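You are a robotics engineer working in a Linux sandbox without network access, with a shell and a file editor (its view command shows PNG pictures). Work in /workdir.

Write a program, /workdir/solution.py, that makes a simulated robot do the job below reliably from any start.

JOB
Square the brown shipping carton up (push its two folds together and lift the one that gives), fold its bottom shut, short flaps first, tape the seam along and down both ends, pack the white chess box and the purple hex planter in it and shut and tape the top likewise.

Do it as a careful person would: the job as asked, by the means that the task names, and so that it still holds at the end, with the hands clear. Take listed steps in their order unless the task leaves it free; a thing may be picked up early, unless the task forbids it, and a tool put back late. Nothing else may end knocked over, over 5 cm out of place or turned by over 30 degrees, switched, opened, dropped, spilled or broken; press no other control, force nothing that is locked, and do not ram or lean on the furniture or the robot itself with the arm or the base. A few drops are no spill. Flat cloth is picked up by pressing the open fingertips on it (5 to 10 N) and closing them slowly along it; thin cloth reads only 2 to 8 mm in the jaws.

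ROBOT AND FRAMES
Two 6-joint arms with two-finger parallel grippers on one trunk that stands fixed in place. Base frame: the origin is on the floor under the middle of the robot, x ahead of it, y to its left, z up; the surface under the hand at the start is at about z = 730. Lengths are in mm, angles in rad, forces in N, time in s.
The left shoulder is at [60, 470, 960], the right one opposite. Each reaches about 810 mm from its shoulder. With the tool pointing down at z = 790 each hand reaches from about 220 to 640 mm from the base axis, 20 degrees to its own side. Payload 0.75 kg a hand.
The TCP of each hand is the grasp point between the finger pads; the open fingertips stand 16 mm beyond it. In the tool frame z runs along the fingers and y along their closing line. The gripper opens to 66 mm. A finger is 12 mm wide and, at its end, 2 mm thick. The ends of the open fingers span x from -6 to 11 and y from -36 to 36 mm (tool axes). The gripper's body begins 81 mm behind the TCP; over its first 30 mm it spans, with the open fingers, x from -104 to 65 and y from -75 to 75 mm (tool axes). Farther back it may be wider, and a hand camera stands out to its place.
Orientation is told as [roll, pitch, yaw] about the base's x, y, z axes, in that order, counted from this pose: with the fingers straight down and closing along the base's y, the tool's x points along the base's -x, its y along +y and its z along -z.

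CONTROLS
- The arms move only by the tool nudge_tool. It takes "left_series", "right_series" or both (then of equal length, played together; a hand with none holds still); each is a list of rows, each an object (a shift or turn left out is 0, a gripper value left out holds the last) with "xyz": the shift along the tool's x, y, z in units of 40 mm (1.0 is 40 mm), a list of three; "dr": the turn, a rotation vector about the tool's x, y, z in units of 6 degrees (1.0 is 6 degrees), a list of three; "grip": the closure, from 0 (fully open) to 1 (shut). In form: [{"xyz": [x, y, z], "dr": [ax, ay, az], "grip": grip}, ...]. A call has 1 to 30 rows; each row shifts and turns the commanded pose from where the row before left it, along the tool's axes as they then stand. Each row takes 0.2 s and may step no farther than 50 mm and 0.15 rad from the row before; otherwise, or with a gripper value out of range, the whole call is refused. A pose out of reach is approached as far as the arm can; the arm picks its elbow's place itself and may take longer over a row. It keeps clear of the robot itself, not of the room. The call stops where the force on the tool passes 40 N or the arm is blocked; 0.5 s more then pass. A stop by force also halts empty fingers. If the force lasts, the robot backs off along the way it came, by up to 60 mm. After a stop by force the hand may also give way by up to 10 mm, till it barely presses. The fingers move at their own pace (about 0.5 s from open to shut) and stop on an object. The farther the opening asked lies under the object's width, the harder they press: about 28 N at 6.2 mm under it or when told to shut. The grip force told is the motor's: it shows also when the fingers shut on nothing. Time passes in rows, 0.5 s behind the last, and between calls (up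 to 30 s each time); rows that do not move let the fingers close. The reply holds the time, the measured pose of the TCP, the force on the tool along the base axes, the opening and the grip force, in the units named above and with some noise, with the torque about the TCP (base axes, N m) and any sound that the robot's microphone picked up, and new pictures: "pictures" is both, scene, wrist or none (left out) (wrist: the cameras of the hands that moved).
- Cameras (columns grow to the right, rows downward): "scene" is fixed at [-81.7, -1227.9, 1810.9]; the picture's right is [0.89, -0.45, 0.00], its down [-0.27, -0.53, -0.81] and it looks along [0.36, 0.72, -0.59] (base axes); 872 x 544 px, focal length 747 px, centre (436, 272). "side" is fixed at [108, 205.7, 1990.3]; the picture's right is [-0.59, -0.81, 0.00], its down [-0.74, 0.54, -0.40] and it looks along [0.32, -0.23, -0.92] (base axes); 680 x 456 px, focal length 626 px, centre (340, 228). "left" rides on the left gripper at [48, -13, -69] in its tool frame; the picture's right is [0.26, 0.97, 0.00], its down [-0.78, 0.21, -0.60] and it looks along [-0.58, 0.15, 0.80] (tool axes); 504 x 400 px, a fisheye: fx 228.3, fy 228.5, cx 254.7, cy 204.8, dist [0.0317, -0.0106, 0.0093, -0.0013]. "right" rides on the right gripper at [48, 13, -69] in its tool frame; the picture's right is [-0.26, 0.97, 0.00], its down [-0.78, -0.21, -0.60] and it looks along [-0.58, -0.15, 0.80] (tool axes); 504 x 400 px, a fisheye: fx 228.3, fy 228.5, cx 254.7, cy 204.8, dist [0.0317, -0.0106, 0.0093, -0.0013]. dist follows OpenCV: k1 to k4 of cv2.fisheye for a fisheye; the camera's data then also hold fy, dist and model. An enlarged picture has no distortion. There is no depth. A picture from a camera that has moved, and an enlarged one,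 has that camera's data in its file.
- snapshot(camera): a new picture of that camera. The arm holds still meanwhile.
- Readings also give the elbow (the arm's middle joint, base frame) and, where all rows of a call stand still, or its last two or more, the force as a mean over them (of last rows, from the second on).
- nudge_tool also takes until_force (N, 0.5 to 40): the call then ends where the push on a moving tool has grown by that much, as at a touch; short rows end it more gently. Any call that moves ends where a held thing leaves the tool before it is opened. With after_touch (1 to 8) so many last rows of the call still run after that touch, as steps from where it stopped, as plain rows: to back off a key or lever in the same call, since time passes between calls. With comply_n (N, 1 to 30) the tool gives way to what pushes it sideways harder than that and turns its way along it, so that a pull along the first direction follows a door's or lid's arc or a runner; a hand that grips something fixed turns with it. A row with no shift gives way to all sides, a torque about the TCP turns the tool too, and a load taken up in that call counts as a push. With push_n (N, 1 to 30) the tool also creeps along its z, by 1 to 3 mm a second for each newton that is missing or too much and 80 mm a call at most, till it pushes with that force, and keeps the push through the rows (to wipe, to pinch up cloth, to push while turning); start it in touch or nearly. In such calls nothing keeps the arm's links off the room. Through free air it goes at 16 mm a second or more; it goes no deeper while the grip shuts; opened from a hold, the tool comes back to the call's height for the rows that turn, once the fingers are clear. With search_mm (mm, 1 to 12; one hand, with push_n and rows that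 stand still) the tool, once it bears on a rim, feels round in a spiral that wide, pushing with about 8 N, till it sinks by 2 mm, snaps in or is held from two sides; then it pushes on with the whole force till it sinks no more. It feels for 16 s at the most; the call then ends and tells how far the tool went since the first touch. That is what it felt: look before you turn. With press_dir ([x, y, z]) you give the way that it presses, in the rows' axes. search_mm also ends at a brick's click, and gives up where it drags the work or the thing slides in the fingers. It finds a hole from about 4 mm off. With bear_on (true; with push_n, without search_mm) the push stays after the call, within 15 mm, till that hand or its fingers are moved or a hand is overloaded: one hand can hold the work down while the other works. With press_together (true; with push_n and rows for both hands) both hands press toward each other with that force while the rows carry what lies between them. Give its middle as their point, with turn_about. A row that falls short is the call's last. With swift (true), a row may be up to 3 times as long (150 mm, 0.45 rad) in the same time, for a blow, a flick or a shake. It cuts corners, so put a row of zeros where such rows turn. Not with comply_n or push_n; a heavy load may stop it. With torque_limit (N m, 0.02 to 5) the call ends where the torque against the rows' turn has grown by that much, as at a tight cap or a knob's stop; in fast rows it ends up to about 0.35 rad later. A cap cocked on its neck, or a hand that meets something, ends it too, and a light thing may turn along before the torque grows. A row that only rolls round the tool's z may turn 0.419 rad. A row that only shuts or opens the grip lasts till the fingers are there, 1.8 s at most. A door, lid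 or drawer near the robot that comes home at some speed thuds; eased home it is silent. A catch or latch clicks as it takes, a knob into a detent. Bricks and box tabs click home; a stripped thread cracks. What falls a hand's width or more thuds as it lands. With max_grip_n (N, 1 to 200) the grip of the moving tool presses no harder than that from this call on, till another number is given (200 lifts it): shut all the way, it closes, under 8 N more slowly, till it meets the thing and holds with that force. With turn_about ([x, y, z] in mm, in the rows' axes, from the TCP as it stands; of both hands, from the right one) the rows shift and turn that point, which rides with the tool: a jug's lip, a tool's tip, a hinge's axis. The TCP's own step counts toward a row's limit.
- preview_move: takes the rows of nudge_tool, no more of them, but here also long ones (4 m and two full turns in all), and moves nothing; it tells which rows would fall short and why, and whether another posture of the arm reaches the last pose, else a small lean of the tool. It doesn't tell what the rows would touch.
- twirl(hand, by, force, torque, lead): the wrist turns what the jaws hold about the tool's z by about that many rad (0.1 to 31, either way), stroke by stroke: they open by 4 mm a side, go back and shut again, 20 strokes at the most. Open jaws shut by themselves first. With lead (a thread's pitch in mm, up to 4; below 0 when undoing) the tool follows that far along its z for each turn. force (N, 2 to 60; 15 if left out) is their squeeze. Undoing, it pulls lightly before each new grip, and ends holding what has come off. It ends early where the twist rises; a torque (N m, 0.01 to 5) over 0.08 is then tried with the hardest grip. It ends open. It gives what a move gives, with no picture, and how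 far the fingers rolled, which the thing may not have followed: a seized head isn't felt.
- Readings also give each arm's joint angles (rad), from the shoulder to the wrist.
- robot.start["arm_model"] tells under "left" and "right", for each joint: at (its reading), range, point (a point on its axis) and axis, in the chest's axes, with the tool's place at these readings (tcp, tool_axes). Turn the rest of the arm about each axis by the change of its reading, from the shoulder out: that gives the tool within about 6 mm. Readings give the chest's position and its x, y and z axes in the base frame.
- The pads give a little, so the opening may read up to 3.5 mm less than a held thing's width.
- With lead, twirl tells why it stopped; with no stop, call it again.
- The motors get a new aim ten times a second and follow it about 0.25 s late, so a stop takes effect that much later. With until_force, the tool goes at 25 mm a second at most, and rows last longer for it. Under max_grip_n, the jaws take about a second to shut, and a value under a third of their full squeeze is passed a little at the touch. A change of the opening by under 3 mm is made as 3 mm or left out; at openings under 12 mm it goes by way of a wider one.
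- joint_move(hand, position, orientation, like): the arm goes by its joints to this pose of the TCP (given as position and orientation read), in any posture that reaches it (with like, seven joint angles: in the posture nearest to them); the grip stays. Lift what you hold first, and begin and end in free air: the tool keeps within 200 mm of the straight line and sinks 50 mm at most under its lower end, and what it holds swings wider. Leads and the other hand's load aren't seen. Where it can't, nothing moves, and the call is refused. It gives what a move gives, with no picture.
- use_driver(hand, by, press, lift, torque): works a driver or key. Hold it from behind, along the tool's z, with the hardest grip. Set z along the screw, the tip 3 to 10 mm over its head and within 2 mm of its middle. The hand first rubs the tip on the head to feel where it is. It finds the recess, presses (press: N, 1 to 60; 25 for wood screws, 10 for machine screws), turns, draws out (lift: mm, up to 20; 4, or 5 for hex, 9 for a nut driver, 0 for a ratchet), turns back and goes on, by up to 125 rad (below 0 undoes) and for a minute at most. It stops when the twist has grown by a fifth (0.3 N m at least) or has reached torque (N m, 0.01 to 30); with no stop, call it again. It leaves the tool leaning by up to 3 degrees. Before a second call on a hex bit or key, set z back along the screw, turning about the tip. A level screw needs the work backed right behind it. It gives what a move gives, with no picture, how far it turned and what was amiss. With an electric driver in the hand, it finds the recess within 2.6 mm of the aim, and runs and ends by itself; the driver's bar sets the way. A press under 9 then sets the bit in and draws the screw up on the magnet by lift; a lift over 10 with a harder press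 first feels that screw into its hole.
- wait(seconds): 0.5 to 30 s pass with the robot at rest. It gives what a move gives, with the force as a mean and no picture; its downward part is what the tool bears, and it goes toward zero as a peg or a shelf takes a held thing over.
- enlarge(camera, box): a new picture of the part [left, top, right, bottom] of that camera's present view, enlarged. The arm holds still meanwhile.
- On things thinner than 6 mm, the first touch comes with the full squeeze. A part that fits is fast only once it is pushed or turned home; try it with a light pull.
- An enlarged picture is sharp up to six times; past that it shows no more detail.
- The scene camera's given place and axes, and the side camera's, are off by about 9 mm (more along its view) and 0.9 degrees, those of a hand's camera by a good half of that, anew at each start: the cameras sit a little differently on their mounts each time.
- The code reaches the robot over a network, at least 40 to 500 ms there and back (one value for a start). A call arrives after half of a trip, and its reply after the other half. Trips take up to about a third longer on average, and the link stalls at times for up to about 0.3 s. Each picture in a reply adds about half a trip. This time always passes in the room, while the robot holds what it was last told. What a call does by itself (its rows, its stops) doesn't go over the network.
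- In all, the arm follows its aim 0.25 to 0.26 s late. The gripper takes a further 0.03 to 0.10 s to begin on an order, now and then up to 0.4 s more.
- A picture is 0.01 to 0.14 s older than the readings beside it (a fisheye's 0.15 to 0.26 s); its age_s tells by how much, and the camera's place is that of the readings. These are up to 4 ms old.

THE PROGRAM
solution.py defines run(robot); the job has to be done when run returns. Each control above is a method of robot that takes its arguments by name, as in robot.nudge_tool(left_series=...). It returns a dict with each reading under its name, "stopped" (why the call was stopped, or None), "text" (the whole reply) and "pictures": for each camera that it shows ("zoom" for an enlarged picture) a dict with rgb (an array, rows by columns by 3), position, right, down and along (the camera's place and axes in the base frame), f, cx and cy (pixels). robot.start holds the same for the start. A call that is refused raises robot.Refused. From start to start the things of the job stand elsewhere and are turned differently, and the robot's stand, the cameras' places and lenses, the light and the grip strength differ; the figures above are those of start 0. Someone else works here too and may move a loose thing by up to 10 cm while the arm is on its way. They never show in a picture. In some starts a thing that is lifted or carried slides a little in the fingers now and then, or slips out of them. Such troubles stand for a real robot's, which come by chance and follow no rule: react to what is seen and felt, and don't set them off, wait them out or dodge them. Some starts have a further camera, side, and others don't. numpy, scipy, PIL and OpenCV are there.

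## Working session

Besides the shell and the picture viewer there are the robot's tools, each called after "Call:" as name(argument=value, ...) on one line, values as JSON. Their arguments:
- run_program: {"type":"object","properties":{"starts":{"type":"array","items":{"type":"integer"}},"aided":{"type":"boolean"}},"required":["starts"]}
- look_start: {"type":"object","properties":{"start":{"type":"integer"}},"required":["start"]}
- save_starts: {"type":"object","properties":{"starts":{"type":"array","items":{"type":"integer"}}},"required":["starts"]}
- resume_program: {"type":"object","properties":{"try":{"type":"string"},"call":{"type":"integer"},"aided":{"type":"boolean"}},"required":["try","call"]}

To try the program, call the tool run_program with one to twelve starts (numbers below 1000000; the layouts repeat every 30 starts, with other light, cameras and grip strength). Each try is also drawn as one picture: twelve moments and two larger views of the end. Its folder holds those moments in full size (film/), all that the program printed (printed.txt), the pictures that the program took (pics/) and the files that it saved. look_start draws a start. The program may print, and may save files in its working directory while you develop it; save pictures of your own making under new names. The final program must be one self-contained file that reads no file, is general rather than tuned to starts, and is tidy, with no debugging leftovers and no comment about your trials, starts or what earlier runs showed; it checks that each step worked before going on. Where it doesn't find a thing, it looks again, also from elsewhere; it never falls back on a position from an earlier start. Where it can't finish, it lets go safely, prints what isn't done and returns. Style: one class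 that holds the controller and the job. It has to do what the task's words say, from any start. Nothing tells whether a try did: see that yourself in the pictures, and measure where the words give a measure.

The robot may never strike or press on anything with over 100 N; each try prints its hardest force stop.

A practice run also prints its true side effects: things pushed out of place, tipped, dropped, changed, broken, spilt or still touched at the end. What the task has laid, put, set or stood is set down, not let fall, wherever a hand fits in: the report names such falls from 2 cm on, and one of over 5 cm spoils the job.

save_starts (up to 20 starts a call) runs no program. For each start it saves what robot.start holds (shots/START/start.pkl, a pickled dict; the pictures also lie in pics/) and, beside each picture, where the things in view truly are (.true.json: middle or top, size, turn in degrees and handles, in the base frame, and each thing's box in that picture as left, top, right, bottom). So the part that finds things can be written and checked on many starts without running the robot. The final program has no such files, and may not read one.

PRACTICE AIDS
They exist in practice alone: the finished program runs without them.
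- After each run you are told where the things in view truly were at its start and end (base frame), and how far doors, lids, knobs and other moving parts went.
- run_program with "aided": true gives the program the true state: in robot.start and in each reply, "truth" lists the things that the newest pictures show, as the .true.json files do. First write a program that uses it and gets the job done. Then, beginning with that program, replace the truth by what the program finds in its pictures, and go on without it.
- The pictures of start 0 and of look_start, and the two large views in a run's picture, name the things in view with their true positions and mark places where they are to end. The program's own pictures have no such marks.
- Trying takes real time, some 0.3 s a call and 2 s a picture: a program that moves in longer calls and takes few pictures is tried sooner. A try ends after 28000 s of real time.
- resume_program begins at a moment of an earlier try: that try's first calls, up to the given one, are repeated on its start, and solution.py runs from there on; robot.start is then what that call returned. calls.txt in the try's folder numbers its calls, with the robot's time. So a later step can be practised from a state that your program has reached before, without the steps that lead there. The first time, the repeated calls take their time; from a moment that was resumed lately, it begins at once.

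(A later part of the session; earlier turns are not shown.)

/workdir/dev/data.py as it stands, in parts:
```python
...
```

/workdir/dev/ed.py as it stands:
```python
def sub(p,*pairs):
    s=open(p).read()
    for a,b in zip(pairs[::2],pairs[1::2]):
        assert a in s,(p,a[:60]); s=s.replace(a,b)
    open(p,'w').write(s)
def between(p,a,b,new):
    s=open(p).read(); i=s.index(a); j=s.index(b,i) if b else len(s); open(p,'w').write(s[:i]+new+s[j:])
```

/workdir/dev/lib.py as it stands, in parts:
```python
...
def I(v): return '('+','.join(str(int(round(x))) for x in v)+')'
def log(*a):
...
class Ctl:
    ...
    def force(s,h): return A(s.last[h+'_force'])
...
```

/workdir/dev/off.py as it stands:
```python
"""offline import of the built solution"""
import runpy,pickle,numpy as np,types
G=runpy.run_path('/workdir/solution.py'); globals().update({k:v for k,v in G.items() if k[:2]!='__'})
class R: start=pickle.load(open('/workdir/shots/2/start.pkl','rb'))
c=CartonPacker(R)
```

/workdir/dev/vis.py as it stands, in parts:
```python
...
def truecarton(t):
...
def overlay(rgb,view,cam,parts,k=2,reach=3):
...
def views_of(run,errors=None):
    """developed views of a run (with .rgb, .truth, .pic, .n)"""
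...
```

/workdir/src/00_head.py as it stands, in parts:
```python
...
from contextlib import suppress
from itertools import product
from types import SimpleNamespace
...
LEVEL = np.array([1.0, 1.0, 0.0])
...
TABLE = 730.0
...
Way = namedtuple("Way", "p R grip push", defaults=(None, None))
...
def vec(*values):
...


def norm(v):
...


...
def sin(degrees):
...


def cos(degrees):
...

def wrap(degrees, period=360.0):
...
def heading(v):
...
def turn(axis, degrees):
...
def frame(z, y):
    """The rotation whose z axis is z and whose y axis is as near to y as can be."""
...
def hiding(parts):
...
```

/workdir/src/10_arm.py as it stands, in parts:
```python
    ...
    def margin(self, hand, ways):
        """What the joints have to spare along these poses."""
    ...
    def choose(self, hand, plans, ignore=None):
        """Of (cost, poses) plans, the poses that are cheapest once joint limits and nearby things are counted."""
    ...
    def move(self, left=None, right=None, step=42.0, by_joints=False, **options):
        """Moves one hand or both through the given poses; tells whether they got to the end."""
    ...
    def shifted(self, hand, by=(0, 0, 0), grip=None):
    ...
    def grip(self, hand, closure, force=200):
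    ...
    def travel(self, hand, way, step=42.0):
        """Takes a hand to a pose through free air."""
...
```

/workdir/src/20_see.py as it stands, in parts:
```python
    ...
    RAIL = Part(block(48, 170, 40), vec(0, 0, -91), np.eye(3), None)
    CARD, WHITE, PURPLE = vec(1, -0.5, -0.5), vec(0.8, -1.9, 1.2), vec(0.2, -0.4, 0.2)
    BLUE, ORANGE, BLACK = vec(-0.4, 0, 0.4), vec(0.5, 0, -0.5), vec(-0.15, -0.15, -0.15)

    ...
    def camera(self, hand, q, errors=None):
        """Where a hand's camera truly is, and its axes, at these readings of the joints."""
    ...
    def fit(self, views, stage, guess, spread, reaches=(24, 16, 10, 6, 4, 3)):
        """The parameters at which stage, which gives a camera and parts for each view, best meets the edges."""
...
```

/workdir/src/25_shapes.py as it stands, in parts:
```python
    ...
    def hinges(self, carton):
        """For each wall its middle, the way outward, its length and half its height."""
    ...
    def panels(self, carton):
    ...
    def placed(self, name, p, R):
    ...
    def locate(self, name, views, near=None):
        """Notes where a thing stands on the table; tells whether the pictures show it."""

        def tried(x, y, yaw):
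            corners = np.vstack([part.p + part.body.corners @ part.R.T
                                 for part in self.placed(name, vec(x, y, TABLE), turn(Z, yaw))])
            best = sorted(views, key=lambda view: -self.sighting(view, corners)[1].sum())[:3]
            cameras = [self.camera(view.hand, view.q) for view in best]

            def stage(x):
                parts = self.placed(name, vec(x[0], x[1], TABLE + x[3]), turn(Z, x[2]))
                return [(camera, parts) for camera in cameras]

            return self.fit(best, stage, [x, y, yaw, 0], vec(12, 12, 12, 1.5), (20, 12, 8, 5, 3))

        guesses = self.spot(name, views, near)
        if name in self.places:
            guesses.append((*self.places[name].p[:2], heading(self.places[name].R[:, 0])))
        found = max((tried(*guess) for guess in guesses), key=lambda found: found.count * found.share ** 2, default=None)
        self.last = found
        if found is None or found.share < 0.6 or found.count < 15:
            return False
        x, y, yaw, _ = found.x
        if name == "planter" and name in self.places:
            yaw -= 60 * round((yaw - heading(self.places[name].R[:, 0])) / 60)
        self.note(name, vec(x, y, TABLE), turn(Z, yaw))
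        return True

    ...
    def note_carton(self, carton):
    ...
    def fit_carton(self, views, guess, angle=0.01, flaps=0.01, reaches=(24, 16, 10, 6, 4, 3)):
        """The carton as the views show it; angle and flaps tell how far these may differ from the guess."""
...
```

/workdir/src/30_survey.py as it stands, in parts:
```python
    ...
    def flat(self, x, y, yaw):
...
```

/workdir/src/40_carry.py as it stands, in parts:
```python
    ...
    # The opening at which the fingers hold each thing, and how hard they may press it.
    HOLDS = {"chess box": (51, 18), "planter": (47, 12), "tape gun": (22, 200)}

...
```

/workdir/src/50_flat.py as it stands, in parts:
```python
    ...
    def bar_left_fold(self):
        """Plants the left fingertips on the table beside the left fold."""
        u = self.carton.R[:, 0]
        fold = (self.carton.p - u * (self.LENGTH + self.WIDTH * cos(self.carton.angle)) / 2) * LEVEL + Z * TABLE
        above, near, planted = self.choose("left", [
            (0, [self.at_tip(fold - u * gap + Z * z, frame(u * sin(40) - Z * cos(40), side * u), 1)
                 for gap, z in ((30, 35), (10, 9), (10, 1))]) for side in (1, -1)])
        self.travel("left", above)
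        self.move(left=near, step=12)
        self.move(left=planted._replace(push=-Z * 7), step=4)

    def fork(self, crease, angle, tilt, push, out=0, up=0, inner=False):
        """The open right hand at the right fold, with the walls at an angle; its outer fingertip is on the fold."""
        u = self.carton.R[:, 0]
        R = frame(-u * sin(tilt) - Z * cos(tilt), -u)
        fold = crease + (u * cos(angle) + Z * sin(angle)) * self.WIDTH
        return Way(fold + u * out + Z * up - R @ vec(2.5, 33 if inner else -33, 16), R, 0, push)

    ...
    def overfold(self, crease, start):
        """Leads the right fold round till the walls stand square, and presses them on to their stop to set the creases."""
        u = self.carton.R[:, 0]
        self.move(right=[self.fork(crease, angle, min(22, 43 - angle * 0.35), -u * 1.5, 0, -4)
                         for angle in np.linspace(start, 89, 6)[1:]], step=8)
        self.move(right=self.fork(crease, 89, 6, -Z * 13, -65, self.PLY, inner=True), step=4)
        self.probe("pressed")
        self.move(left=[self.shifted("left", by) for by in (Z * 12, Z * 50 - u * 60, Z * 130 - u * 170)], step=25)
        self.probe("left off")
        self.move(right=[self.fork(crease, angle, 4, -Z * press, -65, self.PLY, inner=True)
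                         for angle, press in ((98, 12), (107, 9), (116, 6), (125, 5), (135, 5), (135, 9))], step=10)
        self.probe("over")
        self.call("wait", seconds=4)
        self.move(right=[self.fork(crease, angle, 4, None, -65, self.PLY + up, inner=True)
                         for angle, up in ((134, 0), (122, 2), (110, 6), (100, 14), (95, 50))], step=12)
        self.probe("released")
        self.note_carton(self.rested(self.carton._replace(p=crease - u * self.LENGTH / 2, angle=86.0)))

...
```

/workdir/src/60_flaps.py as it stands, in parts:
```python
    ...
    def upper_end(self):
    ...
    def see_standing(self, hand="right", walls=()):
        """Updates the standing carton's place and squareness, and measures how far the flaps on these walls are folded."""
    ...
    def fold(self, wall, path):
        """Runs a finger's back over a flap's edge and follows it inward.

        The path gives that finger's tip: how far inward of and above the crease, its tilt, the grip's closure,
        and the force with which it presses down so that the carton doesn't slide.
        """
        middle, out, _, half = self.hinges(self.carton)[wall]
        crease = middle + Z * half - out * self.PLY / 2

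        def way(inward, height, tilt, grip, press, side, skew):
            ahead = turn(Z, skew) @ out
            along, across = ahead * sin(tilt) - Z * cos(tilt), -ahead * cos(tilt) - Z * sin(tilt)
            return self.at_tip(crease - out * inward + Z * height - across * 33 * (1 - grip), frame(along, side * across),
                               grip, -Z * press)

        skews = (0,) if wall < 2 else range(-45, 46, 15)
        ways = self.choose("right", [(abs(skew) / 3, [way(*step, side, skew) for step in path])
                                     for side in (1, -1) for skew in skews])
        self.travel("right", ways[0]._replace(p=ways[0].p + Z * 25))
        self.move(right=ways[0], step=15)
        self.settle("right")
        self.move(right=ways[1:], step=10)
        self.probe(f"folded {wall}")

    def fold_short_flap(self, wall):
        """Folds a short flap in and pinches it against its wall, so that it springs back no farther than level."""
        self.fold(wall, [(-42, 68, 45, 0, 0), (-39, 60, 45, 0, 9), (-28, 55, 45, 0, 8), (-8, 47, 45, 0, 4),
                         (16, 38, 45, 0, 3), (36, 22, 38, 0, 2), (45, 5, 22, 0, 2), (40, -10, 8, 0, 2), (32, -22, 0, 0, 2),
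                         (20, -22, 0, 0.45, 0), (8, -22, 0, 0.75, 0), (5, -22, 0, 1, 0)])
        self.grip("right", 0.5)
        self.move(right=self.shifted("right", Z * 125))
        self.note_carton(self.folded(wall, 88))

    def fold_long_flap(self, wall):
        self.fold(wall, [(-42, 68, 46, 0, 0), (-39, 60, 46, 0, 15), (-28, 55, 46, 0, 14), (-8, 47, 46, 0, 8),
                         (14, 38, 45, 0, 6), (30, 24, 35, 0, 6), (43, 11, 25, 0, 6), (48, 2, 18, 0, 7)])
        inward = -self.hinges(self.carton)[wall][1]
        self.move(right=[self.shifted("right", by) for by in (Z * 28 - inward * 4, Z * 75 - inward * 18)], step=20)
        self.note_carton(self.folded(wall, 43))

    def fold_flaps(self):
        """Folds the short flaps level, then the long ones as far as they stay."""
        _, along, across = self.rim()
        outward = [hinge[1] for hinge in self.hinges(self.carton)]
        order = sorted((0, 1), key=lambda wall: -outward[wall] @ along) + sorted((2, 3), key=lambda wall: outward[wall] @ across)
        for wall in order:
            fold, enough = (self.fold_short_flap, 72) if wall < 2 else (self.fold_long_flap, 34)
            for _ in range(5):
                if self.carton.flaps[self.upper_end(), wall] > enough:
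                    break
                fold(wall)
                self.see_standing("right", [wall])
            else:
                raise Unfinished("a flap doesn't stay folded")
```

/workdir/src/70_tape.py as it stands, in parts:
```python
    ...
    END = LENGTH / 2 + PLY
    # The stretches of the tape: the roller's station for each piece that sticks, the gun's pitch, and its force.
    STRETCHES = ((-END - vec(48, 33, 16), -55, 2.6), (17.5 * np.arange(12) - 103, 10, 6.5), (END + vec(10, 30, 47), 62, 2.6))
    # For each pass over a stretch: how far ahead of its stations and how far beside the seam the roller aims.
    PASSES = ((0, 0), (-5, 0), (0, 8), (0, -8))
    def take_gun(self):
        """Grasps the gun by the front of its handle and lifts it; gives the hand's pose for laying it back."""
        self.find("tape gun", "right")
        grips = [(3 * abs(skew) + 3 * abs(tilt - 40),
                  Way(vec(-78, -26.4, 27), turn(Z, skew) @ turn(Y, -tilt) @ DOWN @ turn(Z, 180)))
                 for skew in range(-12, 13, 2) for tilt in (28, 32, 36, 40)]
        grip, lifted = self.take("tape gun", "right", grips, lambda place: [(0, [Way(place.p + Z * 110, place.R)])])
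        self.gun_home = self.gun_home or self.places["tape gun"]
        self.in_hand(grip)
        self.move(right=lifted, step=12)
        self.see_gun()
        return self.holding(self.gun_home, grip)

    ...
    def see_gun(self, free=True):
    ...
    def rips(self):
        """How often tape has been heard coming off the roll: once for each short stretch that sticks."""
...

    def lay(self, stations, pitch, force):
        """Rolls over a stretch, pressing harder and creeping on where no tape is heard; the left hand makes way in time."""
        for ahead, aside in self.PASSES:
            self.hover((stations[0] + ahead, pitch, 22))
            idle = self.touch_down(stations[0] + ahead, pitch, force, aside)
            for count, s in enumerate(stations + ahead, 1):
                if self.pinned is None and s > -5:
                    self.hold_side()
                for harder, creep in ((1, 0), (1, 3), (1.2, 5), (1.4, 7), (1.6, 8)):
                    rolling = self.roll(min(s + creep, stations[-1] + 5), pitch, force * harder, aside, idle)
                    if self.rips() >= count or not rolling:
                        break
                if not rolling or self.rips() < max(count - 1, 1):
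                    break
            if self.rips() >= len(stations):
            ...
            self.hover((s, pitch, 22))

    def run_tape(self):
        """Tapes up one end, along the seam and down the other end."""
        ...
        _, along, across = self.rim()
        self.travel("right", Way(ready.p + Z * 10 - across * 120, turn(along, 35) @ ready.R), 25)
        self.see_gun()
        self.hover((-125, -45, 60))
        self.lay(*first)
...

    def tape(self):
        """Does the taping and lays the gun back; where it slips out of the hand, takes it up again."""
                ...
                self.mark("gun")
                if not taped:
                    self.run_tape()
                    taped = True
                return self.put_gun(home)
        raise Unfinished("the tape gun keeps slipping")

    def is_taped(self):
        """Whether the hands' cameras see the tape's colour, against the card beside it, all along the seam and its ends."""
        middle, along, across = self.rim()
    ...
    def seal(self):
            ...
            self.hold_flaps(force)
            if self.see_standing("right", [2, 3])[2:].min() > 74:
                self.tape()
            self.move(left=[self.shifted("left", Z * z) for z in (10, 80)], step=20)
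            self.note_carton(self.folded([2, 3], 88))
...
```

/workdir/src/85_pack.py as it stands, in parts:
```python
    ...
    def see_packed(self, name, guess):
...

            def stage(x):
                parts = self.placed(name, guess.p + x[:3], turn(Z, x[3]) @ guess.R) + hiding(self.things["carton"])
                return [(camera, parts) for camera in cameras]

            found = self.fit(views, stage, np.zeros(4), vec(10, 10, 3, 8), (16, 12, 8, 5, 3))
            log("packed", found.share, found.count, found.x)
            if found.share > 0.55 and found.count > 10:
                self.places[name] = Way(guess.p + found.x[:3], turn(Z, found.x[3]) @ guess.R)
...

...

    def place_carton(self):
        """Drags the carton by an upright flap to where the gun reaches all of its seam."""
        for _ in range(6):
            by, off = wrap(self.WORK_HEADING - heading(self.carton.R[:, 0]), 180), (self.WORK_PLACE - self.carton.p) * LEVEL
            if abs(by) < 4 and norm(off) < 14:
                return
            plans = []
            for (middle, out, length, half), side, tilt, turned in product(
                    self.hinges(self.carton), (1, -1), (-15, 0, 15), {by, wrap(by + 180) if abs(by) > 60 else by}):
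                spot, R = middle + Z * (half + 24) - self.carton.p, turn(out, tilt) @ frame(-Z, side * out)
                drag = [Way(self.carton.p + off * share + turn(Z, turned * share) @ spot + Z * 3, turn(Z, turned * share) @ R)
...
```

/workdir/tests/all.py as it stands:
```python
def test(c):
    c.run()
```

View /workdir/view/a.png

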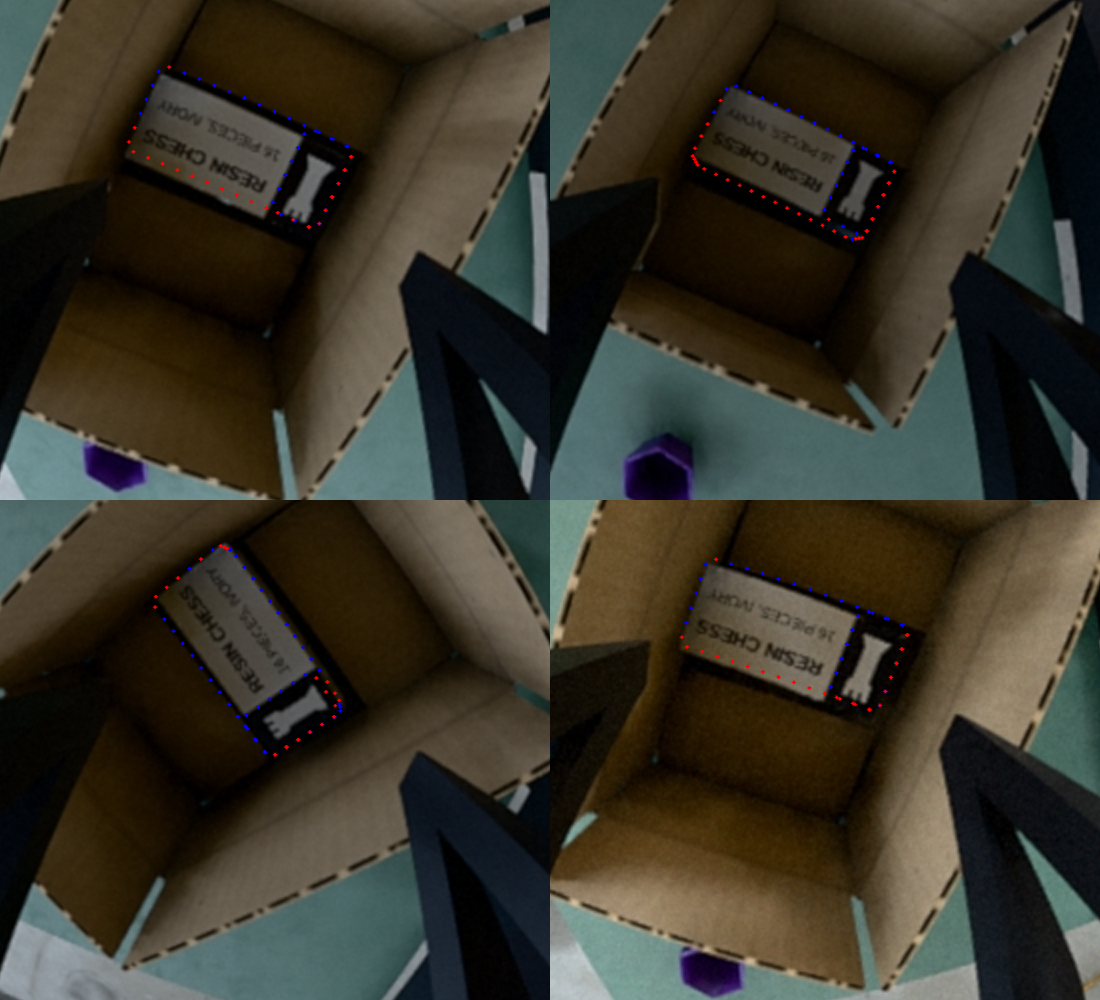

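```bash
cd /workdir && cat > /tmp/pk2.py <<'E'
exec(open('/workdir/dev/vis.py').read())
for run,ns in (('087_start1',range(553,566)),('087_start5',range(451,459)),('087_start3',range(526,530)),('087_start19',range(437,441)),('087_start22',range(474,481))):
    V=[v for v in views_of(run) if v.n in ns and v.hand=='left']
    for v in V[:3]:
        t=v.truth; K=truecarton(t); c.errors={k:vec(x) for k,x in v.shot['errors'].items()}
        K=c.fit_carton([v],K).carton
        b=t['white chess box']; tc=truecarton(t); p=vec(b['centre'])+K.p-tc.p-Z*18.5
        out=''
        for tint in ((-.2,0,.7),(-.5,0,1),(0,0,.6),(.2,.2,.2)):
          F=[]
          for yaw in (0,180):
            def stage(x):
                P=c.placed('chess box',p+x[:3]+vec(4,-4,0),turn(Z,b['yaw']+yaw+x[3])); P[0]=P[0]._replace(tint=vec(tint))
                return [(c.camera(v.hand,v.q),P+hiding(c.panels(K)))]
            F.append(c.fit([v],stage,np.zeros(4),vec(10,10,3,8),(16,12,8,5,3)))
          f=max(F,key=lambda f:f.share); out+=f" | {f.share:.2f}/{f.count} {L.I(f.x+vec(4,-4,0,0))}"
        print(run,v.n,out)
E
python /tmp/pk2.py
```

```text
087_start1 556  | 0.70/39 (2,1,0,0) | 0.75/42 (2,1,0,0) | 0.71/40 (2,1,0,0) | 0.68/38 (2,1,0,0)
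087_start1 559  | 0.59/38 (1,0,-1,0) | 0.61/39 (2,0,0,0) | 0.55/35 (1,0,-1,0) | 0.58/36 (1,0,-1,0)
087_start1 562  | 0.72/46 (2,1,-1,1) | 0.73/47 (2,2,0,1) | 0.70/45 (1,1,-1,1) | 0.67/43 (1,1,-1,1)
087_start5 454  | 0.70/28 (9,-6,1,-1) | 0.75/42 (2,0,-1,-1) | 0.70/39 (2,0,-1,-1) | 0.64/36 (2,0,-1,-1)
087_start5 457  | 0.70/45 (1,-2,-1,-1) | 0.72/46 (1,-2,-1,-1) | 0.69/44 (1,-2,-1,-1) | 0.72/44 (1,-2,-2,-1)
087_start3 529  | 0.72/39 (1,1,0,0) | 0.78/42 (1,1,0,0) | 0.76/41 (1,1,0,0) | 0.80/43 (1,1,0,0)
087_start19 440  | 0.68/38 (2,1,2,0) | 0.75/42 (2,1,2,0) | 0.68/38 (2,1,2,0) | 0.75/42 (2,1,2,0)
087_start22 477  | 0.76/42 (2,1,2,-1) | 0.80/44 (2,1,2,-1) | 0.71/39 (2,1,2,-1) | 0.75/41 (2,1,1,-1)
087_start22 480  | 0.69/40 (2,0,0,-1) | 0.78/49 (2,1,1,0) | 0.70/40 (2,1,0,-1) | 0.72/41 (2,1,0,0)
```

```bash
cd /workdir && cp -r src src_087 && cat > /tmp/e.py <<'E'
exec(open('/workdir/dev/ed.py').read())
sub('src/50_flat.py',
'''    def fork(self, crease, angle, tilt, push, out=0, up=0, inner=False):
        """The open right hand at the right fold, with the walls at an angle; its outer fingertip is on the fold."""
        u = self.carton.R[:, 0]
        R = frame(-u * sin(tilt) - Z * cos(tilt), -u)
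''','''    def fork(self, crease, angle, tilt, push, out=0, up=0, inner=False):
        """The open right hand with a fingertip at the right fold, when the walls stand at an angle."""
        u, v, _ = self.carton.R.T
        R = turn(u, min(tilt - 4, 0) * -1.2) @ frame(-u * sin(tilt) - Z * cos(tilt), -u)
''',
'''        self.move(right=[self.fork(crease, angle, 4, -Z * press, -65, self.PLY, inner=True)
                         for angle, press in ((98, 12), (107, 9), (116, 6), (125, 5), (135, 5), (135, 9))], step=10)''',
'''        self.move(right=[self.fork(crease, angle, tilt, -Z * press, -65, self.PLY, inner=True) for angle, tilt, press in (
            (98, 4, 12), (107, 2, 10), (116, -4, 8), (125, -9, 6), (135, -9, 6), (135, -9, 9))], step=10)''',
'''self.fork(crease, angle, 4, None, -65, self.PLY + up, inner=True)''','''self.fork(crease, angle, -9, None, -65, self.PLY + up, inner=True)''',
'''        u, v, _ = self.carton.R.T
        R = turn(u,''','''        u = self.carton.R[:, 0]
        R = turn(u,''')
sub('src/60_flaps.py',
'''        skews = (0,) if wall < 2 else range(-45, 46, 15)
''','''        lean = self.FLAP * sin(min(self.carton.flaps[self.upper_end(), wall], 70))
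        path = list(dropwhile(lambda step: step[0] < lean - 46, path))
        path.insert(0, (path[0][0] - 3, path[0][1] + 9, path[0][2], 0, 0))
        skews = (0,) if wall < 2 else range(-45, 46, 15)
''',
'''[(-42, 68, 45, 0, 0), (-39, 60, 45, 0, 9),''','''[(-39, 60, 45, 0, 9),''',
'''[(-42, 68, 46, 0, 0), (-39, 60, 46, 0, 15),''','''[(-39, 60, 46, 0, 15),''',
'''                fold(wall)
''','''                self.place_carton(3)
                fold(wall)
''')
sub('src/00_head.py','from itertools import product','from itertools import dropwhile, product')
sub('src/85_pack.py',
'''    def place_carton(self):
        """Drags the carton by an upright flap to where the gun reaches all of its seam."""
        for _ in range(6):
            by, off = wrap(self.WORK_HEADING - heading(self.carton.R[:, 0]), 180), (self.WORK_PLACE - self.carton.p) * LEVEL
            if abs(by) < 4 and norm(off) < 14:
                return
            plans = []
            for (middle, out, length, half), side, tilt, turned in product(
                    self.hinges(self.carton), (1, -1), (-15, 0, 15), {by, wrap(by + 180) if abs(by) > 60 else by}):
''','''    def place_carton(self, slack=1):
        """Drags the carton by an upright flap to where the gun reaches all of its seam."""
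        for _ in range(6):
            by, off = wrap(self.WORK_HEADING - heading(self.carton.R[:, 0]), 180), (self.WORK_PLACE - self.carton.p) * LEVEL
            upright = [hinge for hinge, angle in zip(self.hinges(self.carton), self.carton.flaps[self.upper_end()]) if angle < 12]
            if not upright or abs(by) < 4 * slack and norm(off) < 14 * slack:
                return
            plans, slack = [], 1
            for (middle, out, length, half), side, tilt, turned in product(
                    upright, (1, -1), (-15, 0, 15), {by, wrap(by + 180) if abs(by) > 60 else by}):
''',
'''                parts = self.placed(name, guess.p + x[:3], turn(Z, x[3]) @ guess.R) + hiding(self.things["carton"])
                return [(camera, parts) for camera in cameras]
''','''                parts = [part._replace(tint=self.PALE) if part.tint is self.WHITE else part
                         for part in self.placed(name, guess.p + x[:3], turn(Z, x[3]) @ guess.R)]
                return [(camera, parts + hiding(self.things["carton"])) for camera in cameras]
''','found.share > 0.55 and found.count > 10','found.share > 0.5 and found.count > 10')
sub('src/20_see.py','''    CARD, WHITE, PURPLE = vec(1, -0.5, -0.5), vec(0.8, -1.9, 1.2), vec(0.2, -0.4, 0.2)
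''','''    CARD, PURPLE = vec(1, -0.5, -0.5), vec(0.2, -0.4, 0.2)
    WHITE, PALE = vec(0.8, -1.9, 1.2), vec(-0.5, 0, 1)  # white against the table, and against card
''')
sub('src/40_carry.py','"tape gun": (22, 200)','"tape gun": (22, 12)')
sub('src/70_tape.py',
'''        """Grasps the gun by the front of its handle and lifts it; gives the hand's pose for laying it back."""''',
'''        """Lifts the gun in a light grip, so that its handle swivels up against the hand; gives the pose for laying it back."""''',
'''        self.move(right=lifted, step=12)
        self.see_gun()
''','''        self.move(right=lifted, step=8)
        self.grip("right", 1)
        self.see_gun()
''',
'''    # The stretches of the tape: the roller's station for each piece that sticks, the gun's pitch, and its force.
    STRETCHES = ((-END - vec(48, 33, 16), -55, 2.6), (17.5 * np.arange(12) - 103, 10, 6.5), (END + vec(10, 30, 47), 62, 2.6))
''','''    # The stretches of the tape: the roller's station for each piece that sticks, its last, the gun's pitch, and its force.
    STRETCHES = ((-END - vec(48, 33, 16), -END - 15, -55, 2.6), (17.5 * np.arange(12) - 103, 95, 10, 6.5),
                 (END + vec(10, 30, 47), END + 52, 62, 2.6))
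''','def lay(self, stations, pitch, force):','def lay(self, stations, limit, pitch, force):',
'min(s + creep, stations[-1] + 5)','min(s + creep, limit)','self.rips() < max(count - 1, 1)','self.rips() < count - 1',
'''        self.travel("right", Way(ready.p + Z * 10 - across * 120, turn(along, 35) @ ready.R), 25)
''','''        self.travel("right", self.choose("right", [(-lean, [Way(ready.p + Z * 10 - across * 3.4 * lean, turn(along, lean) @ ready.R)])
                                                   for lean in (35, 25, 15, 0)])[0], 25)
''',
'''                if not taped:
                    self.run_tape()
                    taped = True
''','''                if not taped:
                    try:
                        self.run_tape()
                    except Unfinished:
                        log("TAPE", traceback.format_exc()[-90:])
                        self.move(right=self.shifted("right", -self.goal["right"].R[:, 2] * 40), step=12)
                    taped = True
''',
'''            if self.see_standing("right", [2, 3])[2:].min() > 74:
                self.tape()
''','''            self.see_standing("right")
            self.tape()
''')
E
python /tmp/e.py && tools/build && cat > /tmp/t.py <<'E'
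exec(open('/workdir/dev/vis.py').read())
for x,y in ((412,-165),(427,-120),(440,-110),(397,-195)):
    c.note_carton(c.flat(x,y,-90)); crease=vec(x,y-35,734)
    print([round(c.margin('right',[c.fork(crease,a,t,None,-65,4,True)]),2) for a,t in ((89,6),(98,4),(107,2),(116,-4),(125,-9),(135,-9),(135,4))], c.fork(crease,135,-9,None,-65,4,True).R[:,2])
E
python /tmp/t.py; tools/s 087 3 "step0" 14
```

```text
1737 solution.py
[np.float64(0.81), np.float64(0.75), np.float64(0.7), np.float64(0.65), np.float64(0.58), np.float64(0.5), np.float64(0.51)] [ 0.27 -0.16 -0.95]
[np.float64(0.68), np.float64(0.61), np.float64(0.55), np.float64(0.49), np.float64(0.39), np.float64(0.3), np.float64(0.32)] [ 0.27 -0.16 -0.95]
[np.float64(0.62), np.float64(0.55), np.float64(0.49), np.float64(0.41), np.float64(0.31), np.float64(0.19), np.float64(0.22)] [ 0.27 -0.16 -0.95]
[np.float64(0.89), np.float64(0.85), np.float64(0.8), np.float64(0.76), np.float64(0.69), np.float64(0.62), np.float64(0.62)] [ 0.27 -0.16 -0.95]
[47 97.6] ==== step0 (real 166)
  locate plant True at(601,182) err(0,0) -0
  locate plant True at(286,195) err(-1,0) -1
  locate chess False
  locate chess True at(614,75) err(0,0) -0
  locate chess False
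  locate chess True at(614,76) err(0,0) -0
  locate chess False
  locate chess True at(615,76) err(1,0) -0
  locate chess False
  locate chess True at(615,76) err(1,0) -0
  locate chess False
  locate chess True at(614,76) err(0,1) -0
  locate chess True at(614,76) err(0,1) -0
```

```bash
cd /workdir && cat > /tmp/pk.py <<'E'
exec(open('/workdir/dev/vis.py').read())
V=[v for v in views_of('087_start3') if 47<v.n<100 and v.hand=='left']
print([v.n for v in V])
ims=[]
for v in V[2:6]:
    t=v.truth; c.errors={k:vec(x) for k,x in v.shot['errors'].items()}
    b=t['white chess box']; p=vec(614,76,730)
    best=None
    for yaw in (0,180):
        def stage(x): return [(c.camera(v.hand,v.q),c.placed('chess box',p+x[:3],turn(Z,b['yaw']+yaw+x[3])))]
        f=c.fit([v],stage,np.zeros(4),vec(3,3,1,2),(5,3)); print(v.n,yaw,round(f.share,2),f.count,f.x)
        if best is None or f.share>best[0]: best=(f.share,stage(f.x)[0])
    ims.append(overlay(v.rgb,v,*best[1])[60:620,200:850])
cv2.imwrite('/workdir/view/a.png',cv2.cvtColor(np.vstack([np.hstack(ims[:2]),np.hstack(ims[2:4])]),cv2.COLOR_RGB2BGR))
E
python /tmp/pk.py
```

```text
[50, 60, 63, 66, 69, 72, 75, 78, 81, 84, 87, 90, 93]
63 0 0.52 30 [-0.37  0.54 -0.41  0.04]
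63 180 0.47 30 [-0.37  0.54 -0.41  0.04]
66 0 0.86 55 [ 0.38 -0.58 -0.22 -0.21]
66 180 0.69 44 [ 0.57 -0.51 -0.07 -0.18]
69 0 0.52 30 [-0.45 -0.17 -0.31 -0.01]
69 180 0.47 30 [-0.45 -0.17 -0.31 -0.  ]
72 0 0.83 53 [ 0.09 -0.35 -0.14 -0.13]
72 180 0.67 43 [ 0.32 -0.27  0.02 -0.08]
```

View /workdir/view/a.png

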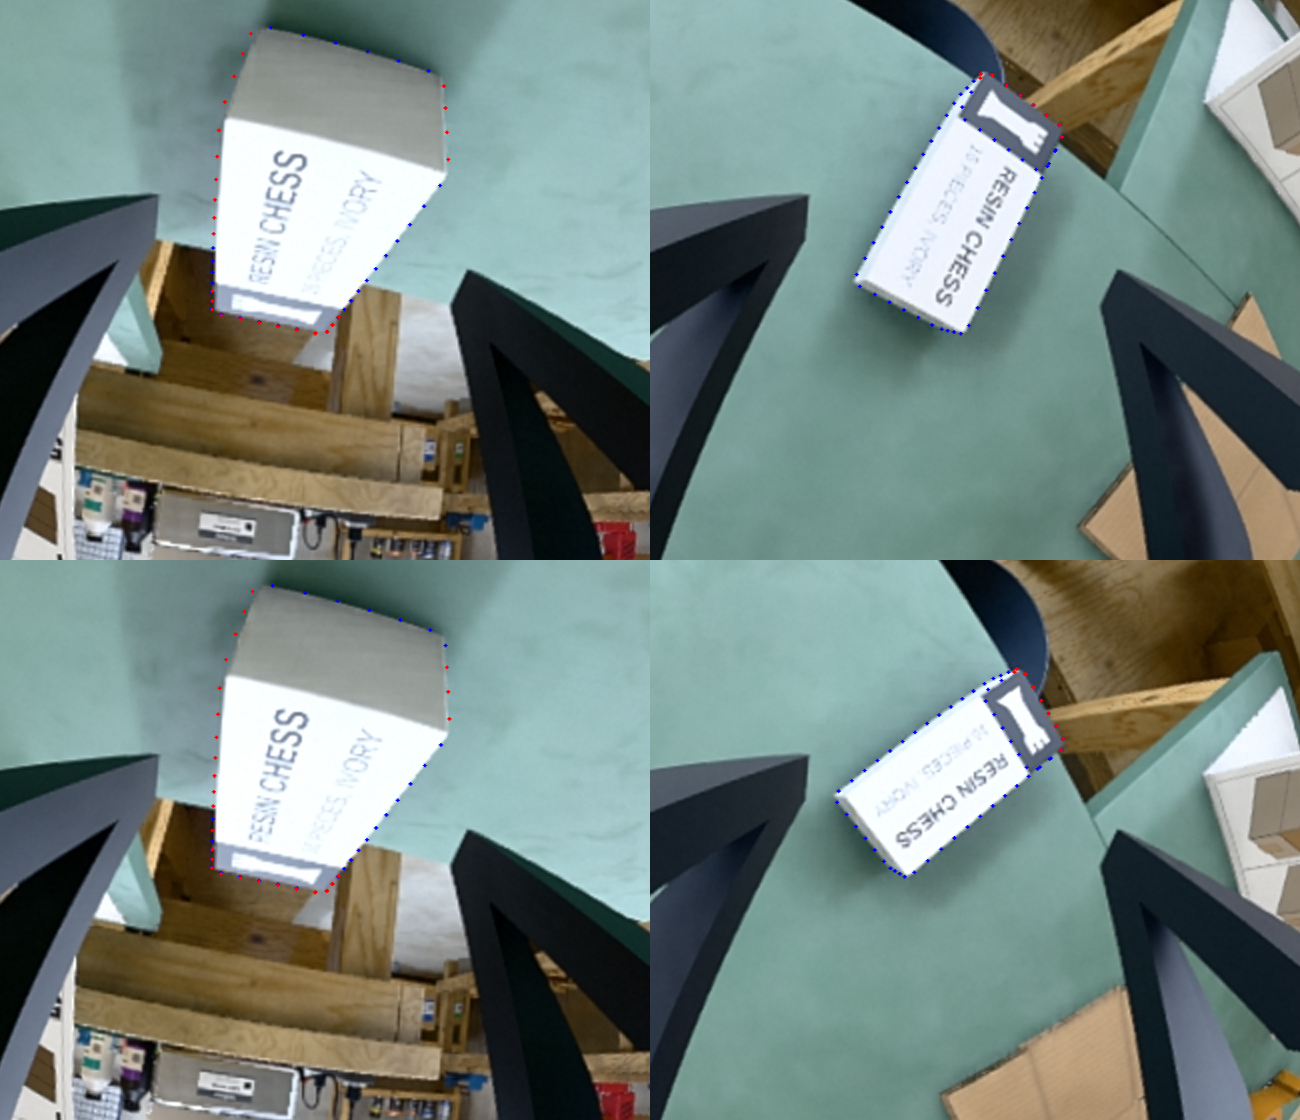

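```bash
cd /workdir && cat > /tmp/e.py <<'E'
exec(open('/workdir/dev/ed.py').read())
sub('src/25_shapes.py',
'''        if found is None or found.share < 0.6 or found.count < 15:
            return False
        x, y, yaw, _ = found.x
''','''        if found is None or found.count < 15:
            return False
        x, y, yaw, _ = found.x
        unmoved = name in self.places and norm(self.places[name].p - vec(x, y, TABLE)) < 4
        if found.share < (0.45 if unmoved else 0.6):
            return False
''')
E
python /tmp/e.py && tools/build tests/all.py && cat tools/sum | head -30
```

```text
1886 solution.py
#!/usr/bin/env python3
"""one compact paragraph per start of a run"""
import sys,glob,re,os
for d in sorted(glob.glob(f'/workdir/runs/{sys.argv[1]}_start*'),key=lambda d:int(d.split('start')[-1])):
    if len(sys.argv)>2 and d.split('start')[-1] not in sys.argv[2:]: continue
    out=[]; R=None
    L=open(d+'/log.txt').read().split('\n') if os.path.exists(d+'/log.txt') else []
    for i,l in enumerate(L):
        m=re.search(r' R(\d+)\??$',l)
        if m and not l.startswith('touch'): R=(R[0]+1,m[1]) if R else (1,m[1]); continue
        if R and (l.startswith('touch') or '====' in l or ' tape [' in l): out.append(f'R{R[1]}/{R[0]}'); R=None
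        if m:=re.search(r'\[(\d+) t=(\d+).*==== (\w+)',l): out.append(f"<{m[3].replace('step','')}@{m[1]}>" if m[3].startswith('step') else f'{m[3][:2]}@{m[1]}')
        elif m:=re.search(r'lifted (-?[\d.]+)',l): out.append('L'+m[1])
        elif m:=re.search(r'\] held .*?([BT]\[[^\]]*\]) (T\[[^\]]*\])',l): out.append('held'+(m[1] if not any('held' in o and 'B' in o for o in out) or '<5' not in ' '.join(out) else m[2]))
        elif m:=re.search(r'\] folded (\d)',l): out.append('f'+m[1])
        elif m:=re.search(r'STOP t=(\d+).*?\): (.{22})',l): out.append(f'STOP{m[1]}({m[2]})')
        elif 'STOP' in l or 'SLIP' in l or 'reach' in l or 'fell short' in l: out.append(l.strip()[:70])
        elif 'heard' in l and 'snap' not in l: out.append(l.strip()[7:50])
        elif 'snap' in l: out.append('snap')
        elif 'locate' in l and 'False' in l: out.append('no-'+l.split()[1])
        elif ' tape [' in l: out.append('tape%.1f'%min(map(float,re.findall(r'-?\d+\.?\d*',l))))
        elif re.search(r'Error|Refused',l): out.append('!!'+l[:140])
        elif m:=re.search(r't=(\d+).*\] end',l): out.append('end'+m[1])
    print(d.split('start')[-1]+':',' '.join(out))
    p=d+'/printed.txt'
    if os.path.exists(p): print('    ',open(p).read().strip()[-200:].replace('\n',' | '))
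```

Call:
run_program(starts=[0,7,13,9,11,22,4,6,8,10,12,14], aided=true)

```text
start 0: the program ran to its end; ended at 1102 s after 750 calls; force stops 0; side effects: none; picture: runs/088_start0/film.png
truly, at the start (base frame, mm): white chess box middle [529.0, 107.0, 749.0], turned -51.0 degrees; brown shipping carton inside top [405.0, -76.0, 803.0], turned -123.0 degrees; purple hex planter middle [491.0, 216.0, 751.0], turned -12.0 degrees; brown shipping carton back bottom flap middle [294.0, -171.0, 741.0], turned to 0.0 degrees (shut 90.0, open 0.0); brown shipping carton front bottom flap middle [370.0, -53.0, 732.0], turned to 0.0 degrees (shut 90.0, open 0.0); brown shipping carton left bottom flap middle [393.0, -26.0, 738.0], turned to 0.0 degrees (shut 90.0, open 0.0); brown shipping carton back wall middle [366.0, -218.0, 741.0], turned to 178.0 degrees (shut 90.0, open 0.0); brown shipping carton right bottom flap middle [278.0, -202.0, 734.0], turned to -0.0 degrees (shut 90.0, open 0.0); brown shipping carton left wall middle [462.0, -71.0, 738.0], turned to 2.0 degrees (shut 90.0, open 0.0); brown shipping carton right wall middle [347.0, -247.0, 734.0], turned to 2.0 degrees (shut 90.0, open 0.0); brown shipping carton back top flap middle [439.0, -265.0, 741.0], turned to 0.0 degrees (shut 90.0, open 0.0); brown shipping carton front top flap middle [515.0, -148.0, 732.0], turned to 0.0 degrees (shut 90.0, open 0.0); brown shipping carton left top flap middle [531.0, -116.0, 738.0], turned to 0.0 degrees (shut 90.0, open 0.0); brown shipping carton right top flap middle [416.0, -292.0, 734.0], turned to -0.0 degrees (shut 90.0, open 0.0)
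truly, at the end (base frame, mm): brown shipping carton middle [401.0, -56.0, 782.0], turned -37.0 degrees; white chess box middle [367.0, -109.0, 753.0], turned 52.0 degrees; brown shipping carton inside top [358.0, -113.0, 738.0], turned -37.0 degrees; purple hex planter middle [383.0, -90.0, 793.0], turned 144.0 degrees; brown shipping carton back top flap middle [341.0, -146.0, 833.0], turned to 90.2 degrees (shut 90.0, open 0.0); brown shipping carton right top flap middle [417.0, -159.0, 828.0], turned to 91.1 degrees (shut 90.0, open 0.0); brown shipping carton back wall middle [320.0, -175.0, 782.0], turned to 92.6 degrees (shut 90.0, open 0.0); brown shipping carton right wall middle [446.0, -179.0, 782.0], turned to 87.4 degrees (shut 90.0, open 0.0); brown shipping carton front top flap middle [380.0, -85.0, 833.0], turned to 90.4 degrees (shut 90.0, open 0.0); blue tape gun middle [640.0, -495.0, 759.0], turned 1.0 degrees
truly, parts that move: brown shipping carton back bottom flap turns from 90 (shut) to 0 (open) degrees: 0 at the start, -2.5 to 90.4 on the way, 90 at the end; brown shipping carton front bottom flap turns from 90 (shut) to 0 (open) degrees: 0 at the start, -0.7 to 90 on the way, 90 at the end; brown shipping carton left bottom flap turns from 90 (shut) to 0 (open) degrees: 0 at the start, 0 to 172 on the way, 89.7 at the end; brown shipping carton back wall turns from 90 (shut) to 0 (open) degrees: 178 at the start, 45 to 178 on the way, 92.6 at the end; brown shipping carton right bottom flap turns from 90 (shut) to 0 (open) degrees: -0 at the start, -0 to 172 on the way, 89.7 at the end; brown shipping carton left wall turns from 90 (shut) to 0 (open) degrees: 2 at the start, 2 to 135 on the way, 87.4 at the end; brown shipping carton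 right wall turns from 90 (shut) to 0 (open) degrees: 2 at the start, 2 to 135 on the way, 87.4 at the end; brown shipping carton back top flap turns from 90 (shut) to 0 (open) degrees: 0 at the start, -2.4 to 90.3 on the way, 90.2 at the end
The carton is packed, shut and taped.

start 7: the program ran to its end; ended at 1199 s after 611 calls; force stops 0; side effects: none; picture: runs/088_start7/film.png
truly, at the start (base frame, mm): brown shipping carton middle [487.0, -220.0, 732.0], turned -91.0 degrees; white chess box middle [558.0, 61.0, 749.0], turned 53.0 degrees; brown shipping carton inside top [443.0, -219.0, 803.0], turned -91.0 degrees; purple hex planter middle [562.0, 281.0, 751.0], turned 47.0 degrees; brown shipping carton back bottom flap middle [399.0, -358.0, 741.0], turned to 0.0 degrees (shut 90.0, open 0.0); brown shipping carton back wall middle [485.0, -360.0, 741.0], turned to 178.0 degrees (shut 90.0, open 0.0); brown shipping carton right bottom flap middle [402.0, -393.0, 734.0], turned to -0.0 degrees (shut 90.0, open 0.0); brown shipping carton right wall middle [484.0, -395.0, 734.0], turned to 2.0 degrees (shut 90.0, open 0.0); brown shipping carton front bottom flap middle [401.0, -218.0, 732.0], turned to 0.0 degrees (shut 90.0, open 0.0); brown shipping carton left bottom flap middle [406.0, -183.0, 738.0], turned to 0.0 degrees (shut 90.0, open 0.0); brown shipping carton left wall middle [488.0, -185.0, 738.0], turned to 2.0 degrees (shut 90.0, open 0.0); brown shipping carton back top flap middle [571.0, -361.0, 741.0], turned to 0.0 degrees (shut 90.0, open 0.0); brown shipping carton right top flap middle [567.0, -396.0, 734.0], turned to -0.0 degrees (shut 90.0, open 0.0); brown shipping carton front top flap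 middle [574.0, -221.0, 732.0], turned to 0.0 degrees (shut 90.0, open 0.0); brown shipping carton left top flap middle [570.0, -186.0, 738.0], turned to 0.0 degrees (shut 90.0, open 0.0)
truly, at the end (base frame, mm): brown shipping carton middle [397.0, -45.0, 782.0], turned -40.0 degrees; white chess box middle [358.0, -94.0, 753.0], turned -128.0 degrees; brown shipping carton inside top [351.0, -100.0, 738.0], turned -40.0 degrees; purple hex planter middle [374.0, -72.0, 793.0], turned 139.0 degrees; brown shipping carton back top flap middle [329.0, -138.0, 855.0], turned to 52.7 degrees (shut 90.0, open 0.0); brown shipping carton right top flap middle [408.0, -149.0, 826.0], turned to 95.3 degrees (shut 90.0, open 0.0); brown shipping carton back wall middle [311.0, -159.0, 782.0], turned to 92.7 degrees (shut 90.0, open 0.0); brown shipping carton right wall middle [436.0, -170.0, 782.0], turned to 87.3 degrees (shut 90.0, open 0.0); brown shipping carton front top flap middle [379.0, -67.0, 854.0], turned to 53.5 degrees (shut 90.0, open 0.0)
truly, parts that move: brown shipping carton back bottom flap turns from 90 (shut) to 0 (open) degrees: 0 at the start, -1.2 to 90.9 on the way, 90.1 at the end; brown shipping carton back wall turns from 90 (shut) to 0 (open) degrees: 178 at the start, 45 to 178 on the way, 92.7 at the end; brown shipping carton right bottom flap turns from 90 (shut) to 0 (open) degrees: -0 at the start, -0 to 172 on the way, 92.7 at the end; brown shipping carton right wall turns from 90 (shut) to 0 (open) degrees: 2 at the start, 2 to 135 on the way, 87.3 at the end; brown shipping carton front bottom flap turns from 90 (shut) to 0 (open) degrees: 0 at the start, -0.2 to 90.5 on the way, 90.1 at the end; brown shipping carton left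 bottom flap turns from 90 (shut) to 0 (open) degrees: 0 at the start, 0 to 172 on the way, 93 at the end; brown shipping carton left wall turns from 90 (shut) to 0 (open) degrees: 2 at the start, 2 to 135 on the way, 87.3 at the end; brown shipping carton back top flap turns from 90 (shut) to 0 (open) degrees: 0 at the start, -2.9 to 90.5 on the way, 52.7 at the end
Not done: shutting and taping its top (the right hand can't reach [ 728. -532.  867.]).

start 13: the program ran to its end; ended at 1347 s after 740 calls; force stops 0; side effects: none; picture: runs/088_start13/film.png
truly, at the start (base frame, mm): white chess box middle [526.0, 90.0, 749.0], turned -89.0 degrees; brown shipping carton inside top [421.0, -133.0, 803.0], turned -98.0 degrees; purple hex planter middle [325.0, 138.0, 751.0], turned -140.0 degrees; brown shipping carton back wall middle [445.0, -278.0, 741.0], turned to 178.0 degrees (shut 90.0, open 0.0); brown shipping carton back top flap middle [531.0, -290.0, 741.0], turned to 0.0 degrees (shut 90.0, open 0.0); brown shipping carton back bottom flap middle [360.0, -265.0, 741.0], turned to 0.0 degrees (shut 90.0, open 0.0); brown shipping carton front top flap middle [551.0, -152.0, 732.0], turned to 0.0 degrees (shut 90.0, open 0.0); brown shipping carton front bottom flap middle [380.0, -127.0, 732.0], turned to 0.0 degrees (shut 90.0, open 0.0); brown shipping carton left wall middle [470.0, -105.0, 738.0], turned to 2.0 degrees (shut 90.0, open 0.0); brown shipping carton left top flap middle [552.0, -116.0, 738.0], turned to 0.0 degrees (shut 90.0, open 0.0); brown shipping carton left bottom flap middle [389.0, -93.0, 738.0], turned to 0.0 degrees (shut 90.0, open 0.0); blue tape gun middle [573.0, -593.0, 759.0],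 turned -3.0 degrees; carton leaflet middle [814.0, -264.0, 863.0], turned -92.0 degrees
truly, at the end (base frame, mm): brown shipping carton middle [409.0, -58.0, 782.0], turned -42.0 degrees; white chess box middle [363.0, -109.0, 753.0], turned 47.0 degrees; brown shipping carton inside top [361.0, -112.0, 738.0], turned -42.0 degrees; purple hex planter middle [388.0, -83.0, 793.0], turned 17.0 degrees; brown shipping carton right top flap middle [415.0, -162.0, 827.0], turned to 93.0 degrees (shut 90.0, open 0.0); brown shipping carton back top flap middle [341.0, -143.0, 833.0], turned to 90.1 degrees (shut 90.0, open 0.0); brown shipping carton back wall middle [318.0, -169.0, 783.0], turned to 92.6 degrees (shut 90.0, open 0.0); brown shipping carton right wall middle [443.0, -185.0, 782.0], turned to 87.4 degrees (shut 90.0, open 0.0); blue tape gun middle [579.0, -591.0, 759.0], turned -2.0 degrees; brown shipping carton front top flap middle [385.0, -85.0, 833.0], turned to 90.4 degrees (shut 90.0, open 0.0)
truly, parts that move: brown shipping carton back wall turns from 90 (shut) to 0 (open) degrees: 178 at the start, 45 to 178 on the way, 92.6 at the end; brown shipping carton back top flap turns from 90 (shut) to 0 (open) degrees: 0 at the start, -3.3 to 90.5 on the way, 90.1 at the end; brown shipping carton back bottom flap turns from 90 (shut) to 0 (open) degrees: 0 at the start, -2.7 to 90.8 on the way, 89.9 at the end; brown shipping carton front top flap turns from 90 (shut) to 0 (open) degrees: 0 at the start, -4.3 to 90.8 on the way, 90.4 at the end; brown shipping carton front bottom flap turns from 90 (shut) to 0 (open) degrees: 0 at the start, 0 to 90.3 on the way, 89.9 at the end; brown shipping carton left wall turns from 90 (shut) to 0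 (open) degrees: 2 at the start, 2 to 135 on the way, 87.4 at the end; brown shipping carton left top flap turns from 90 (shut) to 0 (open) degrees: 0 at the start, 0 to 172 on the way, 92.8 at the end; brown shipping carton left bottom flap turns from 90 (shut) to 0 (open) degrees: 0 at the start, 0 to 172 on the way, 91.1 at the end
The carton is packed, shut and taped.

start 9: the program ran to its end; ended at 832 s after 442 calls; force stops 0; side effects: none; picture: runs/088_start9/film.png
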